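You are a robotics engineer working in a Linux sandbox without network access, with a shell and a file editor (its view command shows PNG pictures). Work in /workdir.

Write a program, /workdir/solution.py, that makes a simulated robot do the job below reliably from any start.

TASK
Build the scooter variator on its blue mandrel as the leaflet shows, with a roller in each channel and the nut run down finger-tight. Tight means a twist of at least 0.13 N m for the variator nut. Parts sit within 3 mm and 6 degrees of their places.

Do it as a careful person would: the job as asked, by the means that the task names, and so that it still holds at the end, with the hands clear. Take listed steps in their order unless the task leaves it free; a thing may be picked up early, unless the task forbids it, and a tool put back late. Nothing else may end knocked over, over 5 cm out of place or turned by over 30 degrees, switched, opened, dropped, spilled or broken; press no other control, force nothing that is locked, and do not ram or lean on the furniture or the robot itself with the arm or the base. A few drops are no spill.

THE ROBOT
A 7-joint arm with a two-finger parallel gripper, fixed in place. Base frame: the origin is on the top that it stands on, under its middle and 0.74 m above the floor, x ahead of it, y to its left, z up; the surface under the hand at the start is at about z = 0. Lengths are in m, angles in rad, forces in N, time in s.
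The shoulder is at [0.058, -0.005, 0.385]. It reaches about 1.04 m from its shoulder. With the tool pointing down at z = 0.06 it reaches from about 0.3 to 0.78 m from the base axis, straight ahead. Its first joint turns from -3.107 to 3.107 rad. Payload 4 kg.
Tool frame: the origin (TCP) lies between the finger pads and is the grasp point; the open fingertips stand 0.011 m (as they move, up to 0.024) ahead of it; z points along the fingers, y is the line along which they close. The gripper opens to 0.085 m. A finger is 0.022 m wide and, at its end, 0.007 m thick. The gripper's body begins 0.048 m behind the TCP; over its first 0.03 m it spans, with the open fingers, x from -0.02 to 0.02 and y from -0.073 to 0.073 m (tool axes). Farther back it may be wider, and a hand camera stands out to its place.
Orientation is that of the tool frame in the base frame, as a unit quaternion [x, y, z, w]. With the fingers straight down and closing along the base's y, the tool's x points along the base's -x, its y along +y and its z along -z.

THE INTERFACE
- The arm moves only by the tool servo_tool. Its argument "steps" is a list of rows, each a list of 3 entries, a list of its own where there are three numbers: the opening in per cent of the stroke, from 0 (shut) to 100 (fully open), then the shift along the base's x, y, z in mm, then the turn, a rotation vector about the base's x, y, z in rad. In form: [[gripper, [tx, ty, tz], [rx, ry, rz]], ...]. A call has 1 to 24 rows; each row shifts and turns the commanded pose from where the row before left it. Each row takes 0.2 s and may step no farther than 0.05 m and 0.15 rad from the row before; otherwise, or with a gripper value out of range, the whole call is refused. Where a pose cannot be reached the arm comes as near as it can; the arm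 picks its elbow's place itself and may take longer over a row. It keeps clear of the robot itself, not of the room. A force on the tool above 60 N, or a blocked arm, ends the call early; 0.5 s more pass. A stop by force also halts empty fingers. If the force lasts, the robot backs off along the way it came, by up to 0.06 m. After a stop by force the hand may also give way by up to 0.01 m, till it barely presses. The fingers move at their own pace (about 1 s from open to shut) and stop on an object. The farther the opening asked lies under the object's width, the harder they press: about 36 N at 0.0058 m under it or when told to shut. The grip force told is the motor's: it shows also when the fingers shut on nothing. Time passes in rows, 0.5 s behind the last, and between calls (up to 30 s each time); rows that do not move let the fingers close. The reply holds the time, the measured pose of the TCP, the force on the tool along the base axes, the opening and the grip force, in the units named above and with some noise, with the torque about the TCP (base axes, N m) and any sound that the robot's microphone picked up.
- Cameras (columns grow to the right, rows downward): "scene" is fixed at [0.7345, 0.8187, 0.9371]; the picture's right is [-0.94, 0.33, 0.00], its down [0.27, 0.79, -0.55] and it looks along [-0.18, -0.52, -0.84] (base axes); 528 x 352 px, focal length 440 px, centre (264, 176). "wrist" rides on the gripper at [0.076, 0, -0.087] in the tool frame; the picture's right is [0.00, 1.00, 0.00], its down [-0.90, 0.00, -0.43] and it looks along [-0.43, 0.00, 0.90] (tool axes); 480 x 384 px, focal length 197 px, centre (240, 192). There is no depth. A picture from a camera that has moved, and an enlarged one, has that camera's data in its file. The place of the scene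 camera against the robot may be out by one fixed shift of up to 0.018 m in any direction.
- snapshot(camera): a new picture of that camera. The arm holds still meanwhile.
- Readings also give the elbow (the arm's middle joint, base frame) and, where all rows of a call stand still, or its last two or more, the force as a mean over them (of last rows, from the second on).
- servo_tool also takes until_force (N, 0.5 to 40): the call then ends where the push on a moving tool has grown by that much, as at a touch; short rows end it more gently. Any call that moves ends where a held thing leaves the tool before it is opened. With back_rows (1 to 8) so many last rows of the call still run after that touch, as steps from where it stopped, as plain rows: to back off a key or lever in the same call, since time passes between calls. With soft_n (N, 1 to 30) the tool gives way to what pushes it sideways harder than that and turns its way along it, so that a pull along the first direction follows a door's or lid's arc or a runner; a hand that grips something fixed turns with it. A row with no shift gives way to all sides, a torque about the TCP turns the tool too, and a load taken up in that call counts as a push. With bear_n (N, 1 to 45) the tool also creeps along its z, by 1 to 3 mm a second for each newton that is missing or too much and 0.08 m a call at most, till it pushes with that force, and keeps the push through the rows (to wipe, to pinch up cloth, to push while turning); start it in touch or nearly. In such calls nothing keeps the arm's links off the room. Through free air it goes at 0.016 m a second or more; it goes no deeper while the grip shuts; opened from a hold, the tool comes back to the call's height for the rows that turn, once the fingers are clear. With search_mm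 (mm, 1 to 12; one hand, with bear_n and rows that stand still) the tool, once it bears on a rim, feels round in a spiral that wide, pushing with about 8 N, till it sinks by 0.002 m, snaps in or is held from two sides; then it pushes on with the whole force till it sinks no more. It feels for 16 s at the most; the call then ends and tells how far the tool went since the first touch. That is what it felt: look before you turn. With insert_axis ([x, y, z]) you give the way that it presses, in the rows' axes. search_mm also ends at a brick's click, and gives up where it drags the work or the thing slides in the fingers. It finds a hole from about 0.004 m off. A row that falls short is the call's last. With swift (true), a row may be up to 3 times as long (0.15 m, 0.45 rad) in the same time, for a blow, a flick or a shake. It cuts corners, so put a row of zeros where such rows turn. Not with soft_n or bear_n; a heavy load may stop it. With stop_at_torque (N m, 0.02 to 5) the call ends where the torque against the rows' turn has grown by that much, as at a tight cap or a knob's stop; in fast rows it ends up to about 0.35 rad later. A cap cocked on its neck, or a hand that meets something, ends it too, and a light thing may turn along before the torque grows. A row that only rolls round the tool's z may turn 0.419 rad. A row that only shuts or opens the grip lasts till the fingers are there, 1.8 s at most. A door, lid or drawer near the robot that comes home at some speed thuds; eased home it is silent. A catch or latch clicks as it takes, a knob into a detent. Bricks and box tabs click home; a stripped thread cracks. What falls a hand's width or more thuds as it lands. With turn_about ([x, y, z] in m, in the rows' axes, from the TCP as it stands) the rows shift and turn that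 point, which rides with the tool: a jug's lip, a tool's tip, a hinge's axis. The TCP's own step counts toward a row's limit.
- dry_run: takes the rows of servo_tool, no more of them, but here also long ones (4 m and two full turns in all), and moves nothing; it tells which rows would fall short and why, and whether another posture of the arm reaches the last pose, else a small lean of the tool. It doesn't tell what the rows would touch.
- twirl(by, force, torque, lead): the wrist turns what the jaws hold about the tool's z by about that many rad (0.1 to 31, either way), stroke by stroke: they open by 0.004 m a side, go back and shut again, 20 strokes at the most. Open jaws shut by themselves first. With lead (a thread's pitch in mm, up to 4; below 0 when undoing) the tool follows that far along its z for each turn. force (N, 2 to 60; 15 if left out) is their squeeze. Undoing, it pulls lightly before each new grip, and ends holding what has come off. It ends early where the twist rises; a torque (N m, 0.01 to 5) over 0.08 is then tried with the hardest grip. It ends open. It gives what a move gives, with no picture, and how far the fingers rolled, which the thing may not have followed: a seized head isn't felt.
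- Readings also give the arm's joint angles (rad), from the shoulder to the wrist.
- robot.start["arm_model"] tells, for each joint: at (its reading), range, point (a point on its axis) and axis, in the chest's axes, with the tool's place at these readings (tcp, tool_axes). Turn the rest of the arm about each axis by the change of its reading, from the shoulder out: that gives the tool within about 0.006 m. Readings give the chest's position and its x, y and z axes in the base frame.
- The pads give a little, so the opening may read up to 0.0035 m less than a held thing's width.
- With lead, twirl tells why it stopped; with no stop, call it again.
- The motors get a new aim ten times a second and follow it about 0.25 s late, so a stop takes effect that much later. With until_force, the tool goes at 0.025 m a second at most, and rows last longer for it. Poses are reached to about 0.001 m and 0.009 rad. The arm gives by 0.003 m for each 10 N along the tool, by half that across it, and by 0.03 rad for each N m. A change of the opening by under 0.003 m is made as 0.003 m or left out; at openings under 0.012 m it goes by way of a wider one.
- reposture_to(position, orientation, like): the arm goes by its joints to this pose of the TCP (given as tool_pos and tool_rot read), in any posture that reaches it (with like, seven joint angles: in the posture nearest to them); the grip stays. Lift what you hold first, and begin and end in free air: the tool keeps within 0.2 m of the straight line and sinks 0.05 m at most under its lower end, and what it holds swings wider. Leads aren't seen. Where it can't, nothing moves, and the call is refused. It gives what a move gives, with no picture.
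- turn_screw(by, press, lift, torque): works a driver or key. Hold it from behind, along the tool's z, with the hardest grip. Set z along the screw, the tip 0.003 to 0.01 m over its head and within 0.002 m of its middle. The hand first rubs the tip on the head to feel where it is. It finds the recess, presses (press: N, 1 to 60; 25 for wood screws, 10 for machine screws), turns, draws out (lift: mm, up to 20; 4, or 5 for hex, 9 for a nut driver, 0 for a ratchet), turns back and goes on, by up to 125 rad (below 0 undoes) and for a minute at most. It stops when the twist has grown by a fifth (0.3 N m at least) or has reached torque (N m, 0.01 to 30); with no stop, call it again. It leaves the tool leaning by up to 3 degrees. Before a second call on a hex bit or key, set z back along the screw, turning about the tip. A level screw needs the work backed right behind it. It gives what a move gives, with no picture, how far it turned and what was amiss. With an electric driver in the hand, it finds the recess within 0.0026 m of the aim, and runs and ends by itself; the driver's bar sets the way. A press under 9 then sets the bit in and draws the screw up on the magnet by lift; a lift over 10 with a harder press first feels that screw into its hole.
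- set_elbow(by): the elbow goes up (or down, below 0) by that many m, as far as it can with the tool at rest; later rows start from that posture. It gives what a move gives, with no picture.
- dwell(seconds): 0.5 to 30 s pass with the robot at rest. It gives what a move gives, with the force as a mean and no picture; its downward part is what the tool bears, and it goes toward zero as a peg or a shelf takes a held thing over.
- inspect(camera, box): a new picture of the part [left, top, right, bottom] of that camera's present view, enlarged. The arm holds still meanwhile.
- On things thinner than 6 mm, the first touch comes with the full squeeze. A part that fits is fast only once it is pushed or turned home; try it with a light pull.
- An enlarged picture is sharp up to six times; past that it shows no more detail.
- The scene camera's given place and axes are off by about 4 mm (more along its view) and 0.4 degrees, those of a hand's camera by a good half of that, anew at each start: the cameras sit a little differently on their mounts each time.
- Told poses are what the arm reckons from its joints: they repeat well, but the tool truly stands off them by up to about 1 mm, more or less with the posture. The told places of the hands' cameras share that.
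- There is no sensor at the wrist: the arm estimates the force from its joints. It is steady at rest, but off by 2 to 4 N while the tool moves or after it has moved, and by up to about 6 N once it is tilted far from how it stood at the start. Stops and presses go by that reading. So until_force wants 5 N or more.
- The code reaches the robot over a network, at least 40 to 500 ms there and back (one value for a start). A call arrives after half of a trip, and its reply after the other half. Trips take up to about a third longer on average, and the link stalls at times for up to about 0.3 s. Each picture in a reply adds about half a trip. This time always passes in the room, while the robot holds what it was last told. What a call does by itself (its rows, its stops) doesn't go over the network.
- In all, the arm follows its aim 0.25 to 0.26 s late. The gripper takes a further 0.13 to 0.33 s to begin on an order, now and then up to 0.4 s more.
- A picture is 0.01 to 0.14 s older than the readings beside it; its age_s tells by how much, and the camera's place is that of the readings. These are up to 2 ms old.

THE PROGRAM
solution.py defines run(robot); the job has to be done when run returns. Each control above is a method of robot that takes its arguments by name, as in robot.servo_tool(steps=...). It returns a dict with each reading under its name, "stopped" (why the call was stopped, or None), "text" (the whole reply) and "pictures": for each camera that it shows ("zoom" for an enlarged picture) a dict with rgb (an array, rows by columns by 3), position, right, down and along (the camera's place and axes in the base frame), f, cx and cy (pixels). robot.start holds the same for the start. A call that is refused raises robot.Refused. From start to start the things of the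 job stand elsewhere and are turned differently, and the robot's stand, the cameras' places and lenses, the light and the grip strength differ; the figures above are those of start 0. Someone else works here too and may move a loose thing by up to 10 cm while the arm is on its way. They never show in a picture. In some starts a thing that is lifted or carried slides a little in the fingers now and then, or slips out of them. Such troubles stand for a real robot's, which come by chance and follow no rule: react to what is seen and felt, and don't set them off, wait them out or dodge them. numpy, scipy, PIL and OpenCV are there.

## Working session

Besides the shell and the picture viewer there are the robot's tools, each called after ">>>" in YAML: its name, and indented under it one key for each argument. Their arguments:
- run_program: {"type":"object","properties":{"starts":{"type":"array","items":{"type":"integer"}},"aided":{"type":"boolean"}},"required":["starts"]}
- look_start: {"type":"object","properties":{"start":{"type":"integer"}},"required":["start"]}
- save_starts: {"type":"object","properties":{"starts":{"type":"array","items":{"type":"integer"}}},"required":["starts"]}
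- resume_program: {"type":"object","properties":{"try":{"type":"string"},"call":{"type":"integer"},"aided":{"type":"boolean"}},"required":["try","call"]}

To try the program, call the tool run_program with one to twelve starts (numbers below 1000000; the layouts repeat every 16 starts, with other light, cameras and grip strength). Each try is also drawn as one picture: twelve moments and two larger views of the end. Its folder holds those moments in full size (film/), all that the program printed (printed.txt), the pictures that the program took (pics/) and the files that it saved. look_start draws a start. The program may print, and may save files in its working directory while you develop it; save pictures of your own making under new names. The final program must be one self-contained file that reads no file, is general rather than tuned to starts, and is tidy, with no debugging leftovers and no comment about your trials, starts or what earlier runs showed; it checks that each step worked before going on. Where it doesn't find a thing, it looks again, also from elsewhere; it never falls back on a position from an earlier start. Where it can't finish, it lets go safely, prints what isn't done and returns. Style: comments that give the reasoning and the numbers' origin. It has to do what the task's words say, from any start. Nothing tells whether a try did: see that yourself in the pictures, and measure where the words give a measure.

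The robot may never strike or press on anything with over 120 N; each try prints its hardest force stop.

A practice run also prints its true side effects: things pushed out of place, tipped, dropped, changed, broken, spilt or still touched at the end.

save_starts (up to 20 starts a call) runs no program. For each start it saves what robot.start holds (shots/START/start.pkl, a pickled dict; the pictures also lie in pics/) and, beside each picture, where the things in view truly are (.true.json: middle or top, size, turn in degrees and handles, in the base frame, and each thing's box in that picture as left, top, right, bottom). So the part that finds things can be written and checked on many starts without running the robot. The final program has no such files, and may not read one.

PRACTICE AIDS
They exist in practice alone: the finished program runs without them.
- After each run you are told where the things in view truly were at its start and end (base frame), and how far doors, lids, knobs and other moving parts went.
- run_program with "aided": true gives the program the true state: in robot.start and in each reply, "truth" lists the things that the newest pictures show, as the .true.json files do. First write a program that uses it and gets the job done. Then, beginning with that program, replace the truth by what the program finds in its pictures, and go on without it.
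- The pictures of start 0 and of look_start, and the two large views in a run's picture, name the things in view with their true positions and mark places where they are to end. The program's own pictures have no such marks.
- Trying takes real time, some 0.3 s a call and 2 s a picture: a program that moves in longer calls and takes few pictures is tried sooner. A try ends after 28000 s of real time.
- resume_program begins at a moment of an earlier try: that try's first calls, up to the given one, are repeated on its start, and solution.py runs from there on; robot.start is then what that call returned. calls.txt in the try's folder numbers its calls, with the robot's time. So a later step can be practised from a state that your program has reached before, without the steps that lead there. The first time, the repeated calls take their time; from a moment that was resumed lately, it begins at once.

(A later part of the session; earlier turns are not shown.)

```bash
cd /workdir && cat src/10_head.py src/20_arm.py src/30_parts.py
```

```text
"""Builds the scooter variator on its mandrel, in the order of the leaflet.

The hand camera maps the bench and is calibrated on the mandrel. Each part is then found by
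fitting its edges in close-ups, gripped, measured again in the fingers, lowered under a force
guard and checked in its place. A part that was moved, slid or fell is looked for and taken again.

Lengths are in m and angles in rad; part drawings are in mm. A part's frame has its origin in
the middle of its underside. The sizes were measured in enlarged pictures from several sides.
"""
import itertools
from contextlib import suppress
from functools import cache, cached_property, partial

import cv2
import numpy as np
from scipy import ndimage
from scipy.optimize import least_squares
from scipy.spatial.transform import Rotation

MM = 1e-3
DEG = np.pi / 180
UP = np.array([0.0, 0.0, 1.0])


class Setback(Exception):
    """A step did not work out; the part is looked for and the step is tried again."""


class GiveUp(Exception):
    """The job can't be finished."""


# ---------------------------------------------------------------------------------------------
# Geometry
# ---------------------------------------------------------------------------------------------

def wrap(angle, period=2 * np.pi):
    return (angle + period / 2) % period - period / 2


def heading(angle):
    return np.array([np.cos(angle), np.sin(angle), 0.0])


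def bearing(vector):
    return float(np.arctan2(vector[1], vector[0]))


def unit(vectors):
    return vectors / np.maximum(np.linalg.norm(vectors, axis=-1, keepdims=True), 1e-12)


def turn(rotvec):
    return Rotation.from_rotvec(rotvec).as_matrix()


def flat_distance(a, b):
    return float(np.hypot(a[0] - b[0], a[1] - b[1]))


class Pose:
    """A rigid placement: position p and rotation R."""

    def __init__(self, p, R=np.eye(3)):
        self.p, self.R = np.array(p, float), np.array(R, float)

    def __matmul__(self, other):
        return Pose(self.p + self.R @ other.p, self.R @ other.R)

    def inverse(self):
        return Pose(-self.R.T @ self.p, self.R.T)

    def apply(self, points):
        return np.asarray(points) @ self.R.T + self.p

    def local(self, points):
        return (np.asarray(points) - self.p) @ self.R

    def shifted(self, shift):
        return Pose(self.p + shift, self.R)

    def turned(self, rotvec, about):
        R = turn(rotvec)
        return Pose(about + R @ (self.p - about), R @ self.R)

    @property
    def yaw(self):
        return bearing(self.R[:, 0])

    @property
    def lean(self):
        """The angle between the frame's z and the vertical."""
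        return float(np.arccos(np.clip(self.R[2, 2], -1, 1)))


def upright(p, yaw=0.0):
    return Pose(p, turn(yaw * UP))


def tool_axes(yaw, tilt=0.0):
    """Fingers down and closing level, the camera's side toward yaw. Tilt swings the fingertips
    toward that side, which brings the camera over them."""
    side = heading(yaw)
    return np.column_stack([side * np.cos(tilt) + UP * np.sin(tilt), np.cross(side, UP),
                            side * np.sin(tilt) - UP * np.cos(tilt)])


def tool_angles(R):
    """The yaw and tilt that tool_axes takes."""
    side = np.cross(UP, R[:, 1])
    return bearing(side), float(np.arctan2(R[:, 2] @ side, -R[2, 2]))


# ---------------------------------------------------------------------------------------------
# The hand and the arm
# ---------------------------------------------------------------------------------------------

STROKE = 0.085
CAMERA_AT = np.array([0.076, 0.0, -0.087])   # tool frame, from the data sheet
CAMERA_DIP = np.arctan2(0.43, 0.90)          # at this tilt the camera looks straight down
PAD_HALF_WIDTH = 0.011
PALM_Z = -0.048


def tip_z(width):
    """How far the fingertips stand ahead of the TCP; felt by touching the bench."""
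    return float(np.interp(width, [0, 0.025, 0.04, 0.051, 0.07, STROKE],
                           [0.0243, 0.0243, 0.0229, 0.021, 0.0165, 0.0112]))


def hand_boxes(width):
    """The hand as boxes (low corner, high corner) in the tool frame, from side views of it."""
    w, t = width / 2 / MM, tip_z(width) / MM
    elbow = np.interp(width, [0, STROKE], [60, 74])
    finger = [((-11, w, t - 38), (11, w + 7, t)),                  # pad
              ((-11, w + 5, t - 42), (11, w + 14, t - 9)),         # its holder
              ((-19.5, max(w - 3, 5), t - 58), (19.5, w + 24, t - 42)),
              ((-19.5, 9, -50), (19.5, (w + 24 + elbow) / 2, t - 58))]
    boxes = finger + [((lo[0], -hi[1], lo[2]), (hi[0], -lo[1], hi[2])) for lo, hi in finger]
    boxes += [((-20, -elbow, -100), (20, elbow, PALM_Z / MM)),     # palm and linkage
              ((-39, -42, -145), (39, 42, -78)),                   # motor housing
              ((-54, -20, -129), (-30, 20, -88)),                  # box opposite the camera
              ((38, -20, -126), (104, 20, -90)),                   # camera and bracket
              ((0, -48, -182), (89, 48, -148)),                    # the wrist's own sensor head
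              ((-46, -46, -330), (46, 46, -140))]                  # wrist
    return np.array(boxes, float) * MM


def hand_points(width):
    """Points on the hand's skin for clearance checks, closest together on the fingers."""
    return skin(round(width, 3))


@cache
def skin(width):
    points = []
    for lo, hi in hand_boxes(width):
        spacing = 0.004 if hi[2] > -0.005 else 0.009 if hi[2] > -0.06 else 0.015
        axes = [np.linspace(a, b, int(np.ceil((b - a) / spacing)) + 1) for a, b in zip(lo, hi)]
        grid = np.stack(np.meshgrid(*axes), -1).reshape(-1, 3)
        points.append(grid[(np.isclose(grid, lo) | np.isclose(grid, hi)).any(1)])
    return np.vstack(points)


class Arm:
    """Moves the tool and keeps the newest readings."""

    def __init__(self, robot):
        self.robot, self.reading = robot, robot.start
        # Rows are steps of the commanded pose, which the measured one only trails.
        self.aim, self.opening = self.tool, 100.0
        self.model, chest = robot.start["arm_model"], robot.start["chest position"]
        self.pivots, self.limits = np.add(self.model["point"], chest), np.array(self.model["range"])
        self.first_tool = Pose(np.add(self.model["tcp"], chest),
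                               np.transpose(self.model["tool_axes"]))
        self.shoulder = np.array([*self.pivots[0, :2], self.pivots[1, 2]])
        self.upper_arm, self.forearm, self.hand_length = np.linalg.norm(
            np.diff([*self.pivots[1::2], self.first_tool.p], axis=0), axis=1)

    def call(self, control, **arguments):
        reply = getattr(self.robot, control)(**arguments)
        if "tool_pos" in reply:
            self.reading = reply
        if reply.get("stopped") or control == "twirl":
            self.aim = self.tool
        return reply

    @property
    def tool(self):
        return Pose(self.reading["tool_pos"],
                    Rotation.from_quat(self.reading["tool_rot"]).as_matrix())

    @property
    def joints(self):
        return np.array(self.reading["joint angles"])

    @property
    def width(self):
        return self.reading["width"]

    def polar(self, point):
        """Distance and bearing from the first joint's axis."""
        return flat_distance(point, self.shoulder), bearing(np.asarray(point) - self.shoulder)

    def at_polar(self, radius, azimuth, z):
        return np.array([*(self.shoulder + radius * heading(azimuth))[:2], z])

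    def posture(self, tool):
        """Joint angles with the elbow up, or None where the pose is too near a joint's end."""
        wrist = tool.p - self.hand_length * tool.R[:, 2]
        radius, azimuth = self.polar(wrist)
        height, a, b = wrist[2] - self.shoulder[2], self.upper_arm, self.forearm
        cosine = (radius ** 2 + height ** 2 - a * a - b * b) / (2 * a * b)
        # The elbow keeps 0.3 rad from straight and 0.1 rad from its stop.
        if not np.cos(self.limits[3, 1] - 0.1) < cosine < np.cos(0.3):
            return None
        elbow = np.arccos(cosine)
        lift = np.arctan2(radius, height) - np.arctan2(b * np.sin(elbow), a + b * cosine)
        forearm = turn(azimuth * UP) @ turn([0, lift + elbow, 0])
        R = forearm.T @ tool.R
        roll = wrap(np.arctan2(R[1, 2], R[0, 2]), np.pi)
        R = turn(-roll * UP) @ R
        bend = np.arctan2(R[0, 2], R[2, 2])
        R = turn([0, -bend, 0]) @ R
        spin = wrap(np.pi - bearing(R[:, 0]))
        joints = np.array([azimuth, lift, 0.0, elbow, -roll, bend, spin])
        return joints if (np.abs(joints) < self.limits[:, 1] - 0.1).all() else None

    def overhead(self, pose, height):
        """The pose raised to that height and drawn in as far as the reach demands, or None."""
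        inward = -heading(self.polar(pose.p)[1])
        raised = (pose.shifted(UP * max(height - pose.p[2], 0) + inward * 0.01 * k) for k in range(9))
        return next((pose for pose in raised if self.posture(pose) is not None), None)

    def way_to(self, joints):
        """The poses that the tool passes while the joints turn evenly to these angles."""
        change = joints - self.joints
        count = int(np.abs(change / [0.05, 0.05, 0.05, 0.05, 0.12, 0.12, 0.12]).max()) + 1
        way = []
        for turns in self.joints - self.model["at"] + np.outer(np.arange(1, count + 1), change / count):
            way.append(self.first_tool)
            for angle, axis, pivot in list(zip(turns, self.model["axis"], self.pivots))[::-1]:
                way[-1] = way[-1].turned(np.multiply(axis, angle), pivot)
        return way

    def rows(self, poses):
        return [[self.opening, ((pose.p - last.p) / MM).tolist(),
                 Rotation.from_matrix(pose.R @ last.R.T).as_rotvec().tolist()]
                for last, pose in zip([self.aim, *poses], poses)]

    def reaches(self, tool):
        """Asks the robot, which also knows its own stand."""
        verdict = self.call("dry_run", steps=self.rows([tool])).get("would fall short")
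        return not verdict or "another posture" in verdict

    def move(self, *goals, step=0.03, **options):
        """Goes straight from goal to goal. Returns why it stopped early, or None."""
        poses = []
        for start, goal in zip([self.aim, *goals], goals):
            shift, rotvec = goal.p - start.p, Rotation.from_matrix(goal.R @ start.R.T).as_rotvec()
            count = int(max(np.linalg.norm(shift) / step, np.linalg.norm(rotvec) / 0.14)) + 1
            poses += [Pose(start.p + shift * k / count, turn(rotvec * k / count) @ start.R)
                      for k in range(1, count + 1)]
        rows = self.rows(poses)
        for first in range(0, len(rows), 24):
            stopped = self.call("servo_tool", steps=rows[first:first + 24], **options)["stopped"]
            if stopped:
                return stopped
        self.aim = goals[-1]
        return None if "until_force" in options else self.settle(goals[-1])

    def settle(self, goal):
        """At full stretch the arm may still trail by 7 mm when it replies."""
        miss = self.tool.inverse() @ goal
        near = np.linalg.norm(miss.p) < 0.01 and Rotation.from_matrix(miss.R).magnitude() < 3 * DEG
        self.aim = goal if near else self.tool
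        return None if near else "the arm fell short of its aim"

    def swing(self, tool):
        """Goes to the pose by the joints, which also puts the elbow back on top: rows let it
        stray. Returns why it stopped early, or None."""
        joints = self.posture(tool)
        try:
            reply = self.call("reposture_to", position=tool.p.tolist(), like=joints.tolist(),
                              orientation=Rotation.from_matrix(tool.R).as_quat().tolist())
            return reply["stopped"] or self.settle(tool)
        except self.robot.Refused:
            log('  REFUSED', self.joints, joints)  # dbg
            if abs(self.joints[4]) > np.pi / 2:
                self.unwind()
            return self.move(*self.way_to(joints)[:-1], tool, step=0.045)

    def unwind(self):
        """Rows that pass near the wrist's singular pose can leave the wrist turned over. High
        over the bench, the forearm's roll is taken out with the wrist half bent."""
        azimuth = self.polar(self.tool.p)[1]
        home = Pose(self.at_polar(0.42, azimuth, 0.4), tool_axes(azimuth))
        self.move(Pose(home.p, self.tool.R @ turn(UP * self.joints[6] / 2)))
        self.call("set_elbow", by=0.4)
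        joints = self.posture(home)
        self.move(*self.way_to(np.r_[joints[:5], 0.6 * np.sign(self.joints[5]), 0]), step=0.045)
        self.move(*self.way_to(joints), step=0.045)

    def set_width(self, width):
        self.opening = float(np.clip(100 * width / STROKE, 0, 100))
        self.call("servo_tool", steps=[[self.opening, [0, 0, 0], [0, 0, 0]]])

# ---------------------------------------------------------------------------------------------
# Drawings of the parts (mm)
# ---------------------------------------------------------------------------------------------

def circle(radius, z, centre=(0, 0)):
    angles = np.linspace(0, 2 * np.pi, 97)
    return np.column_stack([centre[0] + radius * np.cos(angles),
                            centre[1] + radius * np.sin(angles), np.full(97, z)])


def loop(corners, z):
    return np.array([(x, y, z) for x, y in [*corners, corners[0]]], float)


def around(lines, count):
    """The lines, repeated so many times round the z axis."""
    return [np.asarray(line, float) @ turn(UP * 2 * np.pi * k / count).T
            for k in range(count) for line in lines]


def box_corners(low, high):
    return np.array(list(itertools.product(*zip(low, high))))


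def uprights(corners, low, high):
    return [[(x, y, low), (x, y, high)] for x, y in corners]


class Part:
    """A part's edges, to fit to pictures, and its solids, to tell what hides them.

    rings: (inner radius, outer radius below, outer radius above, z below, z above)
    boxes: (low corner, high corner, yaw)
    walls: (radius, z below, z above) of cylinders, whose outline depends on the view
    period: the turn after which the part looks the same; 0 if it is round
    """

    def __init__(self, name, radius, height, edges, rings=(), boxes=(), walls=(), period=0.0):
        self.name, self.period = name, period
        self.radius, self.height = radius * MM, height * MM
        self.middle = UP * self.height / 2
        self.rings, self.walls = np.array(rings, float) * MM, np.array(walls, float) * MM
        self.boxes = [(np.array(lo) * MM, np.array(hi) * MM, turn(UP * yaw))
                      for lo, hi, yaw in boxes]
        self.spacing = 0.5 + radius / 40
        samples = [self.sample(np.asarray(line, float)) for line in edges]
        self.points, self.tangents = (np.vstack(column) for column in zip(*samples))
        self.corners = np.vstack(
            [circle(r, z) for _, below, above, low, high in self.rings
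             for r, z in ((below, low), (above, high))]
            + [box_corners(low, high) @ R.T for low, high, R in self.boxes])

    def sample(self, line):
        steps = np.diff(line, axis=0)
        along = np.r_[0, np.cumsum(np.linalg.norm(steps, axis=1))]
        count = max(int(along[-1] / self.spacing), 1)
        at = (np.arange(count) + 0.5) * along[-1] / count
        points = np.column_stack([np.interp(at, along, line[:, k]) for k in range(3)])
        return points * MM, unit(steps[np.searchsorted(along, at) - 1])

    def outline(self, eye):
        """All edge points and tangents, with the walls' outlines as seen from eye."""
        pieces = [(self.points, self.tangents)]
        for radius, low, high in self.walls:
            distance = np.hypot(eye[0], eye[1])
            if distance > 1.5 * radius:
                for side in (-1, 1):
                    foot = radius * heading(bearing(eye) + side * np.arccos(radius / distance))
                    pieces.append(self.sample(np.array([foot + low * UP, foot + high * UP]) / MM))
        return (np.vstack(column) for column in zip(*pieces))

    def distance(self, points):
        """About how far the points lie outside the part; below 0 inside it."""
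        nearest = np.full(points.shape[:-1], np.inf)
        radius, z = np.hypot(points[..., 0], points[..., 1]), points[..., 2]
        for inner, below, above, low, high in self.rings:
            gap = np.maximum(radius - np.interp(z, [low, high], [below, above]),
                             np.maximum(low - z, z - high))
            nearest = np.minimum(nearest, np.maximum(gap, inner - radius) if inner else gap)
        for low, high, R in self.boxes:
            local = points @ R
            nearest = np.minimum(nearest, np.maximum(low - local, local - high).max(-1))
        return nearest

    def stance(self, R):
        """The part lying on the bench in that attitude, its middle over the origin."""
        middle = R @ self.middle
        return Pose([-middle[0], -middle[1], -(self.corners @ R[2]).min()], R)


def cylinder(radius, top, bottom=-0.1):
    """A plain stand-in for something that the hand has to keep clear of (sizes in m)."""
    r, h = radius / MM, top / MM
    return Part("obstacle", r, h, [[(0, 0, 0), (0, 0, h)]], [(0, r, r, bottom / MM, h)])


def ring_part(name, bore, radius, height, chamfer=0.0):
    edges = [circle(r, z) for r in (bore, radius - chamfer) for z in (0, height)]
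    if chamfer:
        edges += [circle(radius, chamfer), circle(radius, height - chamfer)]
    rings = [(bore, radius, radius, chamfer, height - chamfer),
             (bore, radius - chamfer, radius - chamfer, 0, height)]
    return Part(name, radius, height, edges, rings, walls=[(radius, chamfer, height - chamfer)])


def make_mandrel():
    plate = [(-61.3, -44.3), (61.3, -44.3), (61.3, 44.3), (-61.3, 44.3)]
    screws = [circle(4.3, 11.3, (x, y)) for x in (-52.3, 52.3) for y in (-35.1, 35.1)]
    edges = [loop(plate, 9), circle(18.1, 24), circle(17.8, 8.8), circle(5.2, 147), *screws]
    rings = [(0, 17.8, 18.1, 8, 24), (0, 7.9, 7.9, 23, 122.5), (0, 7.9, 6, 122.5, 126),
             (0, 6, 6, 126, 144), (0, 5.2, 5.2, 143, 147)]
    return Part("mandrel", 30, 147, edges, rings, [((-61.3, -44.3, 0), (61.3, 44.3, 8.8), 0)],
                [(7.9, 30, 122)], np.pi)


def make_dog():
    def tooth(z):
        return [r * heading(angle * DEG) + z * UP for r, angle in
                ((20.4, -15), (20.4, -10.7), (22.7, -6.7), (22.7, 6.7), (20.4, 10.7), (20.4, 15))]

    edges = [circle(8.4, 10), circle(8.4, 0), *around([tooth(10), tooth(0)], 12)]
    teeth = [((20, -2.7, 0), (22.5, 2.7, 10), k * 30 * DEG) for k in range(12)]
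    return Part("starter dog", 22.7, 10, edges, [(8.4, 20.4, 20.4, 0, 10)], teeth, period=30 * DEG)


def make_finned_face():
    edges = [circle(58.2, 10), circle(15.1, 31), circle(8.2, 31), circle(15.1, 21)]
    rings = [(8.2, 58.2, 58.2, 0, 10), (8.2, 58.2, 15.1, 10, 21), (8.2, 15.1, 15.1, 20, 31)]
    return Part("finned drive face", 58.2, 31, edges, rings)


def make_sliding_face():
    """The three posts stand at yaw 0, 120 and 240 degrees, the six channels at 30, 90 and on."""
    post = [(47.1, -2.55), (57.7, -2.55), (57.7, 2.55), (47.1, 2.55)]
    crown = [(48.35, -1.28), (57.7, -1.28), (57.7, 1.28), (48.35, 1.28)]
    ribs = [[(y, 19, 22), (y, 54, 22)] for y in (-10.32, -8.94, 8.94, 10.32)]
    edges = [circle(58.2, 26), circle(55.05, 26), *(circle(r, 32) for r in (12.2, 14, 18.1)),
             *around(ribs, 6), *around([*uprights(post, 26.5, 39), loop(crown, 42.1)], 3)]
    rings = [(12.2, 18.1, 18.1, 0, 32), (55.05, 58.2, 58.2, 10, 26), (12.2, 18, 58, 0, 10)]
    boxes = [((47.1, -2.55, 10), (57.7, 2.55, 40.5), k * 120 * DEG) for k in range(3)]
    boxes += [((17, y - 0.69, 10), (55, y + 0.69, 22), (30 + 60 * k) * DEG)
              for k in range(6) for y in (-9.63, 9.63)]
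    return Part("sliding face", 58.2, 42, edges, rings, boxes, period=120 * DEG)


def make_ramp_plate():
    """The three notches lie at yaw 0, 120 and 240 degrees."""
    rim = [54.2 * heading(angle * DEG) + 2.83 * UP for angle in np.linspace(6.8, 113.2, 40)]
    notch = [(x, y, 2.83) for x, y in ((53.8, -6.42), (41.8, -6.42), (41.8, 6.42), (53.8, 6.42))]
    edges = [circle(15.1, 17), circle(8.2, 17), circle(15.1, 7.1), *around([rim, notch], 3)]
    rings = [(8.2, 41.8, 41.8, 0, 2.8), (8.2, 38.15, 20, 2.8, 7), (8.2, 15.1, 15.1, 6, 17)]
    rim_solid = [((40, -14, 0), (52, 14, 2.8), (angle + k * 120) * DEG)
                 for k in range(3) for angle in (26, 48, 72, 94)]
    return Part("ramp plate", 54.2, 17, edges, rings, rim_solid, period=120 * DEG)


def make_guide():
    """The slot for the post opens toward +x. The head overhangs the foot on three sides."""
    slot = [(6.95, -2.95), (-0.45, -2.95), (-0.45, 2.95), (6.95, 2.95)]
    head = [(6.95, 9), (-7, 9), (-7, -9), (6.95, -9)]
    foot = [(6.95, 6.05), (-5, 6.05), (-5, -6.05), (6.95, -6.05)]
    sole = [(6.95, 5), (-3.9, 5), (-3.9, -5), (6.95, -5)]
    edges = [loop(head + slot, 16), loop(sole + slot, 0), loop([foot[0], *head, foot[3]], 7)[:-1],
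             *uprights(head, 7, 16), *uprights(foot, 2.7, 7), *uprights(slot, 0, 16)]
    boxes = [box for back, side, low, high in ((-7, 9, 7, 16), (-4.5, 5.6, 0, 8)) for box in (
        ((back, -side, low), (-0.45, side, high), 0), ((back, 2.95, low), (6.95, side, high), 0),
        ((back, -side, low), (6.95, -2.95, high), 0))]
    return Part("slide guide", 11.4, 16, edges, boxes=boxes, period=2 * np.pi)


def make_roller():
    edges = [circle(r, z) for r, end in ((10, 0.8), (9.2, 0), (6.5, 0)) for z in (end, 15 - end)]
    return Part("roller", 10, 15, edges, [(4, 10, 10, 0.8, 14.2), (4, 9.2, 9.2, 0, 15)],
                walls=[(10, 0.8, 14.2)])


def make_nut():
    """19 mm across its flats, which face yaw 0, 60 and on."""
    corners = [10.9 * heading((30 + 60 * k) * DEG)[:2] for k in range(6)]
    edges = [loop(corners, 13), loop(corners, 2.45), circle(6.38, 13), circle(6.38, 0),
             circle(13.05, 1.2), *uprights(corners, 3, 13)]
    rings = [(6.38, 13.05, 13.05, 0, 1.2), (6.38, 13.05, 9.4, 1.2, 2.4), (6.38, 9.4, 9.4, 0, 13)]
    flats = [((6.38, -5.45, 0), (9.44, 5.45, 13), k * 60 * DEG) for k in range(6)]
    return Part("nut", 13.1, 13, edges, rings, flats, period=60 * DEG)


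def make_rest():
    """The two rails that shim and washer lie on, for 30 mm to either side along x."""
    edges = [[(-30, y, 14), (30, y, 14)] for y in (-9.5, -6, 6, 9.5)]
    edges += [[(-30, y, 4), (30, y, 4)] for y in (-20, 20)]
    boxes = [((-80, -9.5, 0), (80, 9.5, 13.9), 0), ((-80, -20, 0), (80, 20, 3.9), 0)]
    return Part("rest", 20, 14, edges, boxes=boxes, period=np.pi)


MANDREL, REST = make_mandrel(), make_rest()
PLATE_TOP = 0.0088
DOG, FINNED, SLIDING, RAMP = make_dog(), make_finned_face(), make_sliding_face(), make_ramp_plate()
GUIDE, ROLLER, NUT = make_guide(), make_roller(), make_nut()
SHIM = ring_part("copper shim", 8.25, 15.1, 2)
BOSS = ring_part("drive boss", 8.2, 12, 35, chamfer=0.9)
COLLAR = ring_part("spacer collar", 8.25, 13, 12, chamfer=0.5)
WASHER = ring_part("washer", 6.3, 14.1, 2.5)
```

```bash
cd /workdir && cat src/40_vision.py
```

```text
# ---------------------------------------------------------------------------------------------
# Pictures, and fitting parts to them
# ---------------------------------------------------------------------------------------------

DIRECTIONS = 12     # edge directions are told apart in steps of 15 degrees


def told_camera(raw):
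    axes = np.column_stack([raw["right"], raw["down"], raw["along"]])
    return Pose(raw["position"], Rotation.from_matrix(axes).as_matrix())


class Picture:
    """A picture of the hand camera, with the hand's pose and opening at that moment."""

    def __init__(self, raw, tool, width, mount):
        self.rgb = raw["rgb"].astype(np.float32)
        self.told = told_camera(raw)
        self.camera = self.told @ mount
        self.f, self.centre = raw["f"], np.array([raw["cx"], raw["cy"]]) - 0.5
        self.size = np.array(self.rgb.shape[1::-1])
        self.tool, self.width = tool, width

    def project(self, points):
        local = self.camera.local(points)
        return self.centre + self.f * local[..., :2] / np.maximum(local[..., 2:], 1e-3)

    def ray(self, pixel):
        return unit(self.camera.R @ np.r_[(np.asarray(pixel) - self.centre) / self.f, 1.0])

    def on_plane(self, pixel, z):
        ray = self.ray(pixel)
        return self.camera.p + ray * (z - self.camera.p[2]) / min(ray[2], -0.05)

    def pixel_size(self, point):
        return self.camera.local(point)[2] / self.f

    def on_grid(self, image, origin, cell, cells, z):
        """An image of this picture's size, laid on a level grid at height z; 0 outside the view."""
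        lens = np.array([[self.f, 0, self.centre[0]], [0, self.f, self.centre[1]], [0, 0, 1]])
        corner = np.array([*origin, z]) - self.camera.p
        H = lens @ self.camera.R.T @ np.column_stack([[cell, 0, 0], [0, cell, 0], corner])
        laid = cv2.warpPerspective(image.astype(np.float32), H, (cells, cells),
                                   flags=cv2.INTER_LINEAR | cv2.WARP_INVERSE_MAP)
        index = np.arange(cells)
        laid[H[2, 0] * index + H[2, 1] * index[:, None] + H[2, 2] < 0.01] = 0    # behind the lens
        return laid

    def silhouette(self, bodies):
        """The pixels covered by these convex bodies, each given by points on it."""
        mask = np.zeros(self.rgb.shape[:2], np.uint8)
        for points in bodies:
            if self.camera.local(points)[:, 2].min() > 0.005:
                cv2.fillConvexPoly(mask, cv2.convexHull(np.round(self.project(points)).astype(np.int32)), 1)
        return mask > 0

    def shows(self, points, border=4):
        """Which points lie in the frame and not behind the hand."""
        points = np.atleast_2d(points)
        pixels = self.project(points)
        seen = ((pixels > border) & (pixels < self.size - 1 - border)).all(-1)
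        start = self.tool.local(points)
        way = self.tool.local(self.camera.p) - start
        way[np.abs(way) < 1e-9] = 1e-9
        for low, high in hand_boxes(self.width)[:9]:
            a, b = (low - 0.0008 - start) / way, (high + 0.0008 - start) / way
            enter, leave = np.minimum(a, b).max(-1), np.maximum(a, b).min(-1)
            seen &= ~((enter < leave) & (leave > 0) & (enter < 1))
        return seen

    @cached_property
    def smooth(self):
        return cv2.GaussianBlur(self.rgb, (0, 0), 1.0)

    @cached_property
    def gradient(self):
        """Per pixel and colour, the change per pixel to the right and downward."""
        return np.dstack([cv2.Sobel(self.smooth, cv2.CV_32F, 1, 0) / 8,
                          cv2.Sobel(self.smooth, cv2.CV_32F, 0, 1) / 8])

    @cached_property
    def noise(self):
        """Most of any picture is flat, so the median gradient is its grain."""
        return max(float(np.median(np.linalg.norm(self.gradient, axis=2))), 0.4)

    @cached_property
    def edge_maps(self):
        """For each direction of the normal, how surely a pixel lies on such an edge (0 to 1)."""
        right, down = self.gradient[..., :3], self.gradient[..., 3:]
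        xx, yy, xy = (right * right).sum(2), (down * down).sum(2), (right * down).sum(2)
        strength, angle = np.sqrt(xx + yy), 0.5 * np.arctan2(2 * xy, xx - yy)
        rows, columns = np.indices(strength.shape, np.float32)
        ridge = np.ones(strength.shape, bool)
        for side in (-1, 1):
            ridge &= strength >= cv2.remap(strength, columns + side * np.cos(angle),
                                           rows + side * np.sin(angle), cv2.INTER_LINEAR)
        sure = ridge * np.clip((strength / self.noise - 2) / 2.5, 0, 1)
        return [(sure * (np.abs(wrap(angle - k * np.pi / DIRECTIONS, np.pi)) < 0.3))
                .astype(np.float32) for k in range(DIRECTIONS)]

    @cached_property
    def chroma(self):
        """log(red / green) and log(blue / green), which light and shade leave alone."""
        log = np.log(cv2.GaussianBlur(self.rgb, (0, 0), 0.8) + 4)
        return log[..., [0, 2]] - log[..., [1]]


def visible_edges(picture, part, pose, others=()):
    """The part's edge points that the picture can show, and their tangents, in the part's frame.
    others are (part, pose) pairs that may stand in the way."""
    eye = pose.local(picture.camera.p)
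    points, tangents = part.outline(eye)
    keep = picture.shows(pose.apply(points))
    points, tangents = points[keep], tangents[keep]
    toward = unit(eye - points)
    keep = np.abs((toward * tangents).sum(1)) < 0.97
    sight = points[:, None] + toward[:, None] * np.geomspace(0.0006, 0.15, 28)[:, None]
    keep &= part.distance(sight).min(1) > -0.0001
    if others:
        sight = pose.apply(points[:, None] + toward[:, None] * np.arange(1, 140, 1.5)[:, None] * MM)
        for other, where in others:
            keep &= other.distance(where.local(sight)).min(1) > 0.0002
    return points[keep], tangents[keep]


def edge_normals(picture, pose, points, tangents):
    pixels = picture.project(pose.apply(points))
    along = unit(picture.project(pose.apply(points + 1e-4 * tangents)) - pixels)
    return pixels, along[:, ::-1] * [-1, 1]


def match_edges(picture, pixels, normals, reach):
    """Along each normal, the offset of the likeliest edge within reach pixels, and its weight."""
    steps = np.arange(-reach - 0.5, reach + 0.6, 0.5)
    at = (pixels[:, None] + steps[:, None] * normals[:, None]).astype(np.float32)
    right, down = (cv2.remap(np.ascontiguousarray(picture.gradient[..., k:k + 3]), at[..., 0],
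                             at[..., 1], cv2.INTER_CUBIC) for k in (0, 3))
    nx, ny = normals[:, 0, None, None], normals[:, 1, None, None]
    across = np.linalg.norm(right * nx + down * ny, axis=2)
    along = np.linalg.norm(down * nx - right * ny, axis=2)[:, 1:-1]
    before, here, after = across[:, :-2], across[:, 1:-1], across[:, 2:]
    sure = np.clip((here / picture.noise - 1.8) / 2.5, 0, 1)
    sure *= (here >= before) & (here >= after) & (along < 0.6 * here)
    best = np.argmax(sure * here ** 0.3 * np.exp(-(steps[1:-1] / reach) ** 2), axis=1)
    index = np.arange(len(best)), best
    bend = np.minimum(before[index] - 2 * here[index] + after[index], -1e-6)
    peak = np.clip(0.5 * (before[index] - after[index]) / bend, -1, 1)
    return steps[1:-1][best] + 0.5 * peak, sure[index]


class Fit:
    """A part's pose with the share of its visible edges that were found, and their worth: the
    length of the edges found less 0.6 of those missed, to weigh rival poses and parts."""

    def __init__(self, part, pose, share=0.0, worth=-np.inf):
        self.part, self.pose, self.share, self.worth = part, pose, share, worth

    @property
    def middle(self):
        return self.pose.apply(self.part.middle)


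def refine(pictures, part, pose, spread, others=(), reaches=(6, 4, 3, 2, 2), prior=None):
    """Moves the pose till the part's edges lie on the pictures'. spread says how far it may
    leave prior (the starting pose if none): along x, y, z and about them."""
    prior = pose if prior is None else prior
    stiffness = 1 / np.array(spread, float)
    edges = [visible_edges(picture, part, pose, others) for picture in pictures]
    views = [(picture, *edge) for picture, edge in zip(pictures, edges) if len(edge[0]) > 10]
    if not views:
        return Fit(part, pose)
    for reach in reaches:
        middle = pose.apply(part.middle)
        rows = [np.diag(stiffness)]
        wanted = [stiffness * np.r_[prior.apply(part.middle) - middle,
                                    Rotation.from_matrix(prior.R @ pose.R.T).as_rotvec()]]
        terms = []
        for picture, points, tangents in views:
            pixels, normals = edge_normals(picture, pose, points, tangents)
            offsets, sure = match_edges(picture, pixels, normals, reach)
            world = pose.apply(points)
            local = picture.camera.local(world)
            slope = np.column_stack([normals, -(normals * local[:, :2]).sum(1) / local[:, 2]])
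            slope = slope @ picture.camera.R.T * picture.f / local[:, 2:]
            # Neighbouring edge points err alike, so a picture counts as 60 points of 0.5 pixels.
            terms.append((np.hstack([slope, np.cross(world - middle, slope)]), offsets,
                          sure * 60 / max(len(sure), 60) / 0.5 ** 2))
        slope, offsets, weights = (np.concatenate(column) for column in zip(*terms))
        step = np.zeros(6)
        for _ in range(4):
            root = np.sqrt(weights / (1 + ((offsets - slope @ step) / (0.3 * reach)) ** 2))
            step = np.linalg.lstsq(np.vstack([*rows, slope * root[:, None]]),
                                   np.concatenate([*wanted, offsets * root]), rcond=None)[0]
        pose = pose.turned(step[3:], middle).shifted(step[:3])
    found = total = 0.0
    for picture, points, tangents in views:
        offsets, sure = match_edges(picture, *edge_normals(picture, pose, points, tangents), 3)
        found += (sure * np.exp(-(offsets / 1.8) ** 4)).sum()
        total += len(sure)
    return Fit(part, pose, found / total, (found - 0.6 * (total - found)) * part.spacing)


def search(picture, part, guesses, reach, others=(), keep=3):
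    """Slides each guessed pose over the picture by up to reach (m), level with the bench.
    Returns the few poses whose edges match best."""
    middle = guesses[0].apply(part.middle)
    size = picture.pixel_size(middle)
    shrink = max(int(round(0.0005 / size)), 1)       # cells of about half a millimetre
    span = int(reach / size / shrink) + 1
    maps = []
    for edges in picture.edge_maps:
        cells = cv2.dilate(edges, np.ones((shrink + 1,) * 2))[::shrink, ::shrink]
        maps.append(np.pad(cv2.GaussianBlur(cells, (0, 0), 0.7), span))
    windows = np.lib.stride_tricks.sliding_window_view(np.array(maps), (2 * span + 1,) * 2, (1, 2))
    results = []
    for guess in guesses:
        points, tangents = visible_edges(picture, part, guess, others)
        if len(points) < 10:
            continue
        pixels, normals = edge_normals(picture, guess, points, tangents)
        bins = np.round(np.arctan2(normals[:, 1], normals[:, 0]) / np.pi * DIRECTIONS).astype(int)
        column, row = np.minimum(np.round(pixels / shrink).astype(int),
                                 np.array(windows.shape[2:0:-1]) - 1).T
        score = windows[bins % DIRECTIONS, row, column].sum(0) - 0.25 * len(points)
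        centre = guess.apply(part.middle)
        for _ in range(2):
            v, u = np.unravel_index(np.argmax(score), score.shape)
            pixel = picture.project(centre) + (np.array([u, v]) - span) * shrink
            results.append((score[v, u], guess.shifted(picture.on_plane(pixel, centre[2]) - centre)))
            score[max(v - 3, 0):v + 4, max(u - 3, 0):u + 4] = -np.inf
    return [pose for _, pose in sorted(results, key=lambda result: -result[0])[:keep]]


def spun(part, pose, period=None):
    """The pose turned about the vertical in steps that move the part's rim by about 1.5 mm."""
    period = part.period if period is None else period
    count = max(int(period * part.radius / 0.0015), 1)
    return [pose.turned(UP * period * k / count, pose.apply(part.middle)) for k in range(count)]


def best_fit(fits):
    return max(fits, key=lambda fit: fit.worth, default=None)


def calibrate(pictures, fits):
    """Finds how the camera truly sits on the hand from views of the mandrel from all round.
    fits are the mandrel's poses in the single pictures. Returns the mount and the mandrel's pose."""
    matches = []
    for picture, fit in zip(pictures, fits):
        points, tangents = visible_edges(picture, MANDREL, fit.pose)
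        # The plate's rounded edges shift with the view; screws, shoulder and shaft don't.
        sharp = points[:, 2] > 0.0095
        pixels, normals = edge_normals(picture, fit.pose, points[sharp], tangents[sharp])
        offsets, sure = match_edges(picture, pixels, normals, 2.5)
        good = sure > 0.5
        matches.append((points[sharp][good], (pixels + offsets[:, None] * normals)[good],
                        normals[good]))

    def unpack(x):
        return Pose(x[:3] * MM, turn(x[3:6] * MM)), upright(x[6:9] * MM, x[9] * MM)

    def residuals(x):
        mount, mandrel = unpack(x)
        errors = [x[:3] / 3, x[3:6] / 4]      # the data sheet's few mm and mrad
        for picture, (points, pixels, normals) in zip(pictures, matches):
            picture.camera = picture.told @ mount
            errors.append(((picture.project(mandrel.apply(points)) - pixels) * normals).sum(1))
        return np.concatenate(errors)

    start = np.r_[np.zeros(6), fits[0].pose.p / MM, fits[0].pose.yaw / MM]
    solution = least_squares(residuals, start, loss="soft_l1").x
    residuals(solution)
    return unpack(solution)



class Eye:
    """The hand camera."""

    def __init__(self, arm):
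        self.arm, self.raw = arm, arm.reading["pictures"]["wrist"]
        self.told = arm.tool.inverse() @ told_camera(self.raw)
        self.mount = Pose(np.zeros(3))

    def take(self, box):
        raw = self.arm.call("inspect", camera="wrist", box=box)["pictures"]["zoom"]
        return Picture(raw, told_camera(raw) @ self.told.inverse(), self.arm.width, self.mount)

    def wide(self):
        """The part of the view that the open fingers leave free."""
        return self.take([105, 0, 375, 216])

    def close(self, point, radius):
        """An enlarged picture of what lies within radius of the point."""
        local = (self.arm.tool @ self.told @ self.mount).local(point)
        centre = np.array([self.raw["cx"], self.raw["cy"]])
        # Boxes keep the frame's 5 : 4; one of 80 x 64 pixels is the sharpest there is.
        half = np.clip(np.ceil(self.raw["f"] * radius / local[2] / 4), 8, 48) * np.array([5, 4])
        pixel = np.round(centre + self.raw["f"] * local[:2] / local[2])
        pixel = np.clip(pixel, half, np.array(self.raw["rgb"].shape[1::-1]) - half)
        return self.take([int(side) for side in (*(pixel - half), *(pixel + half))])
```

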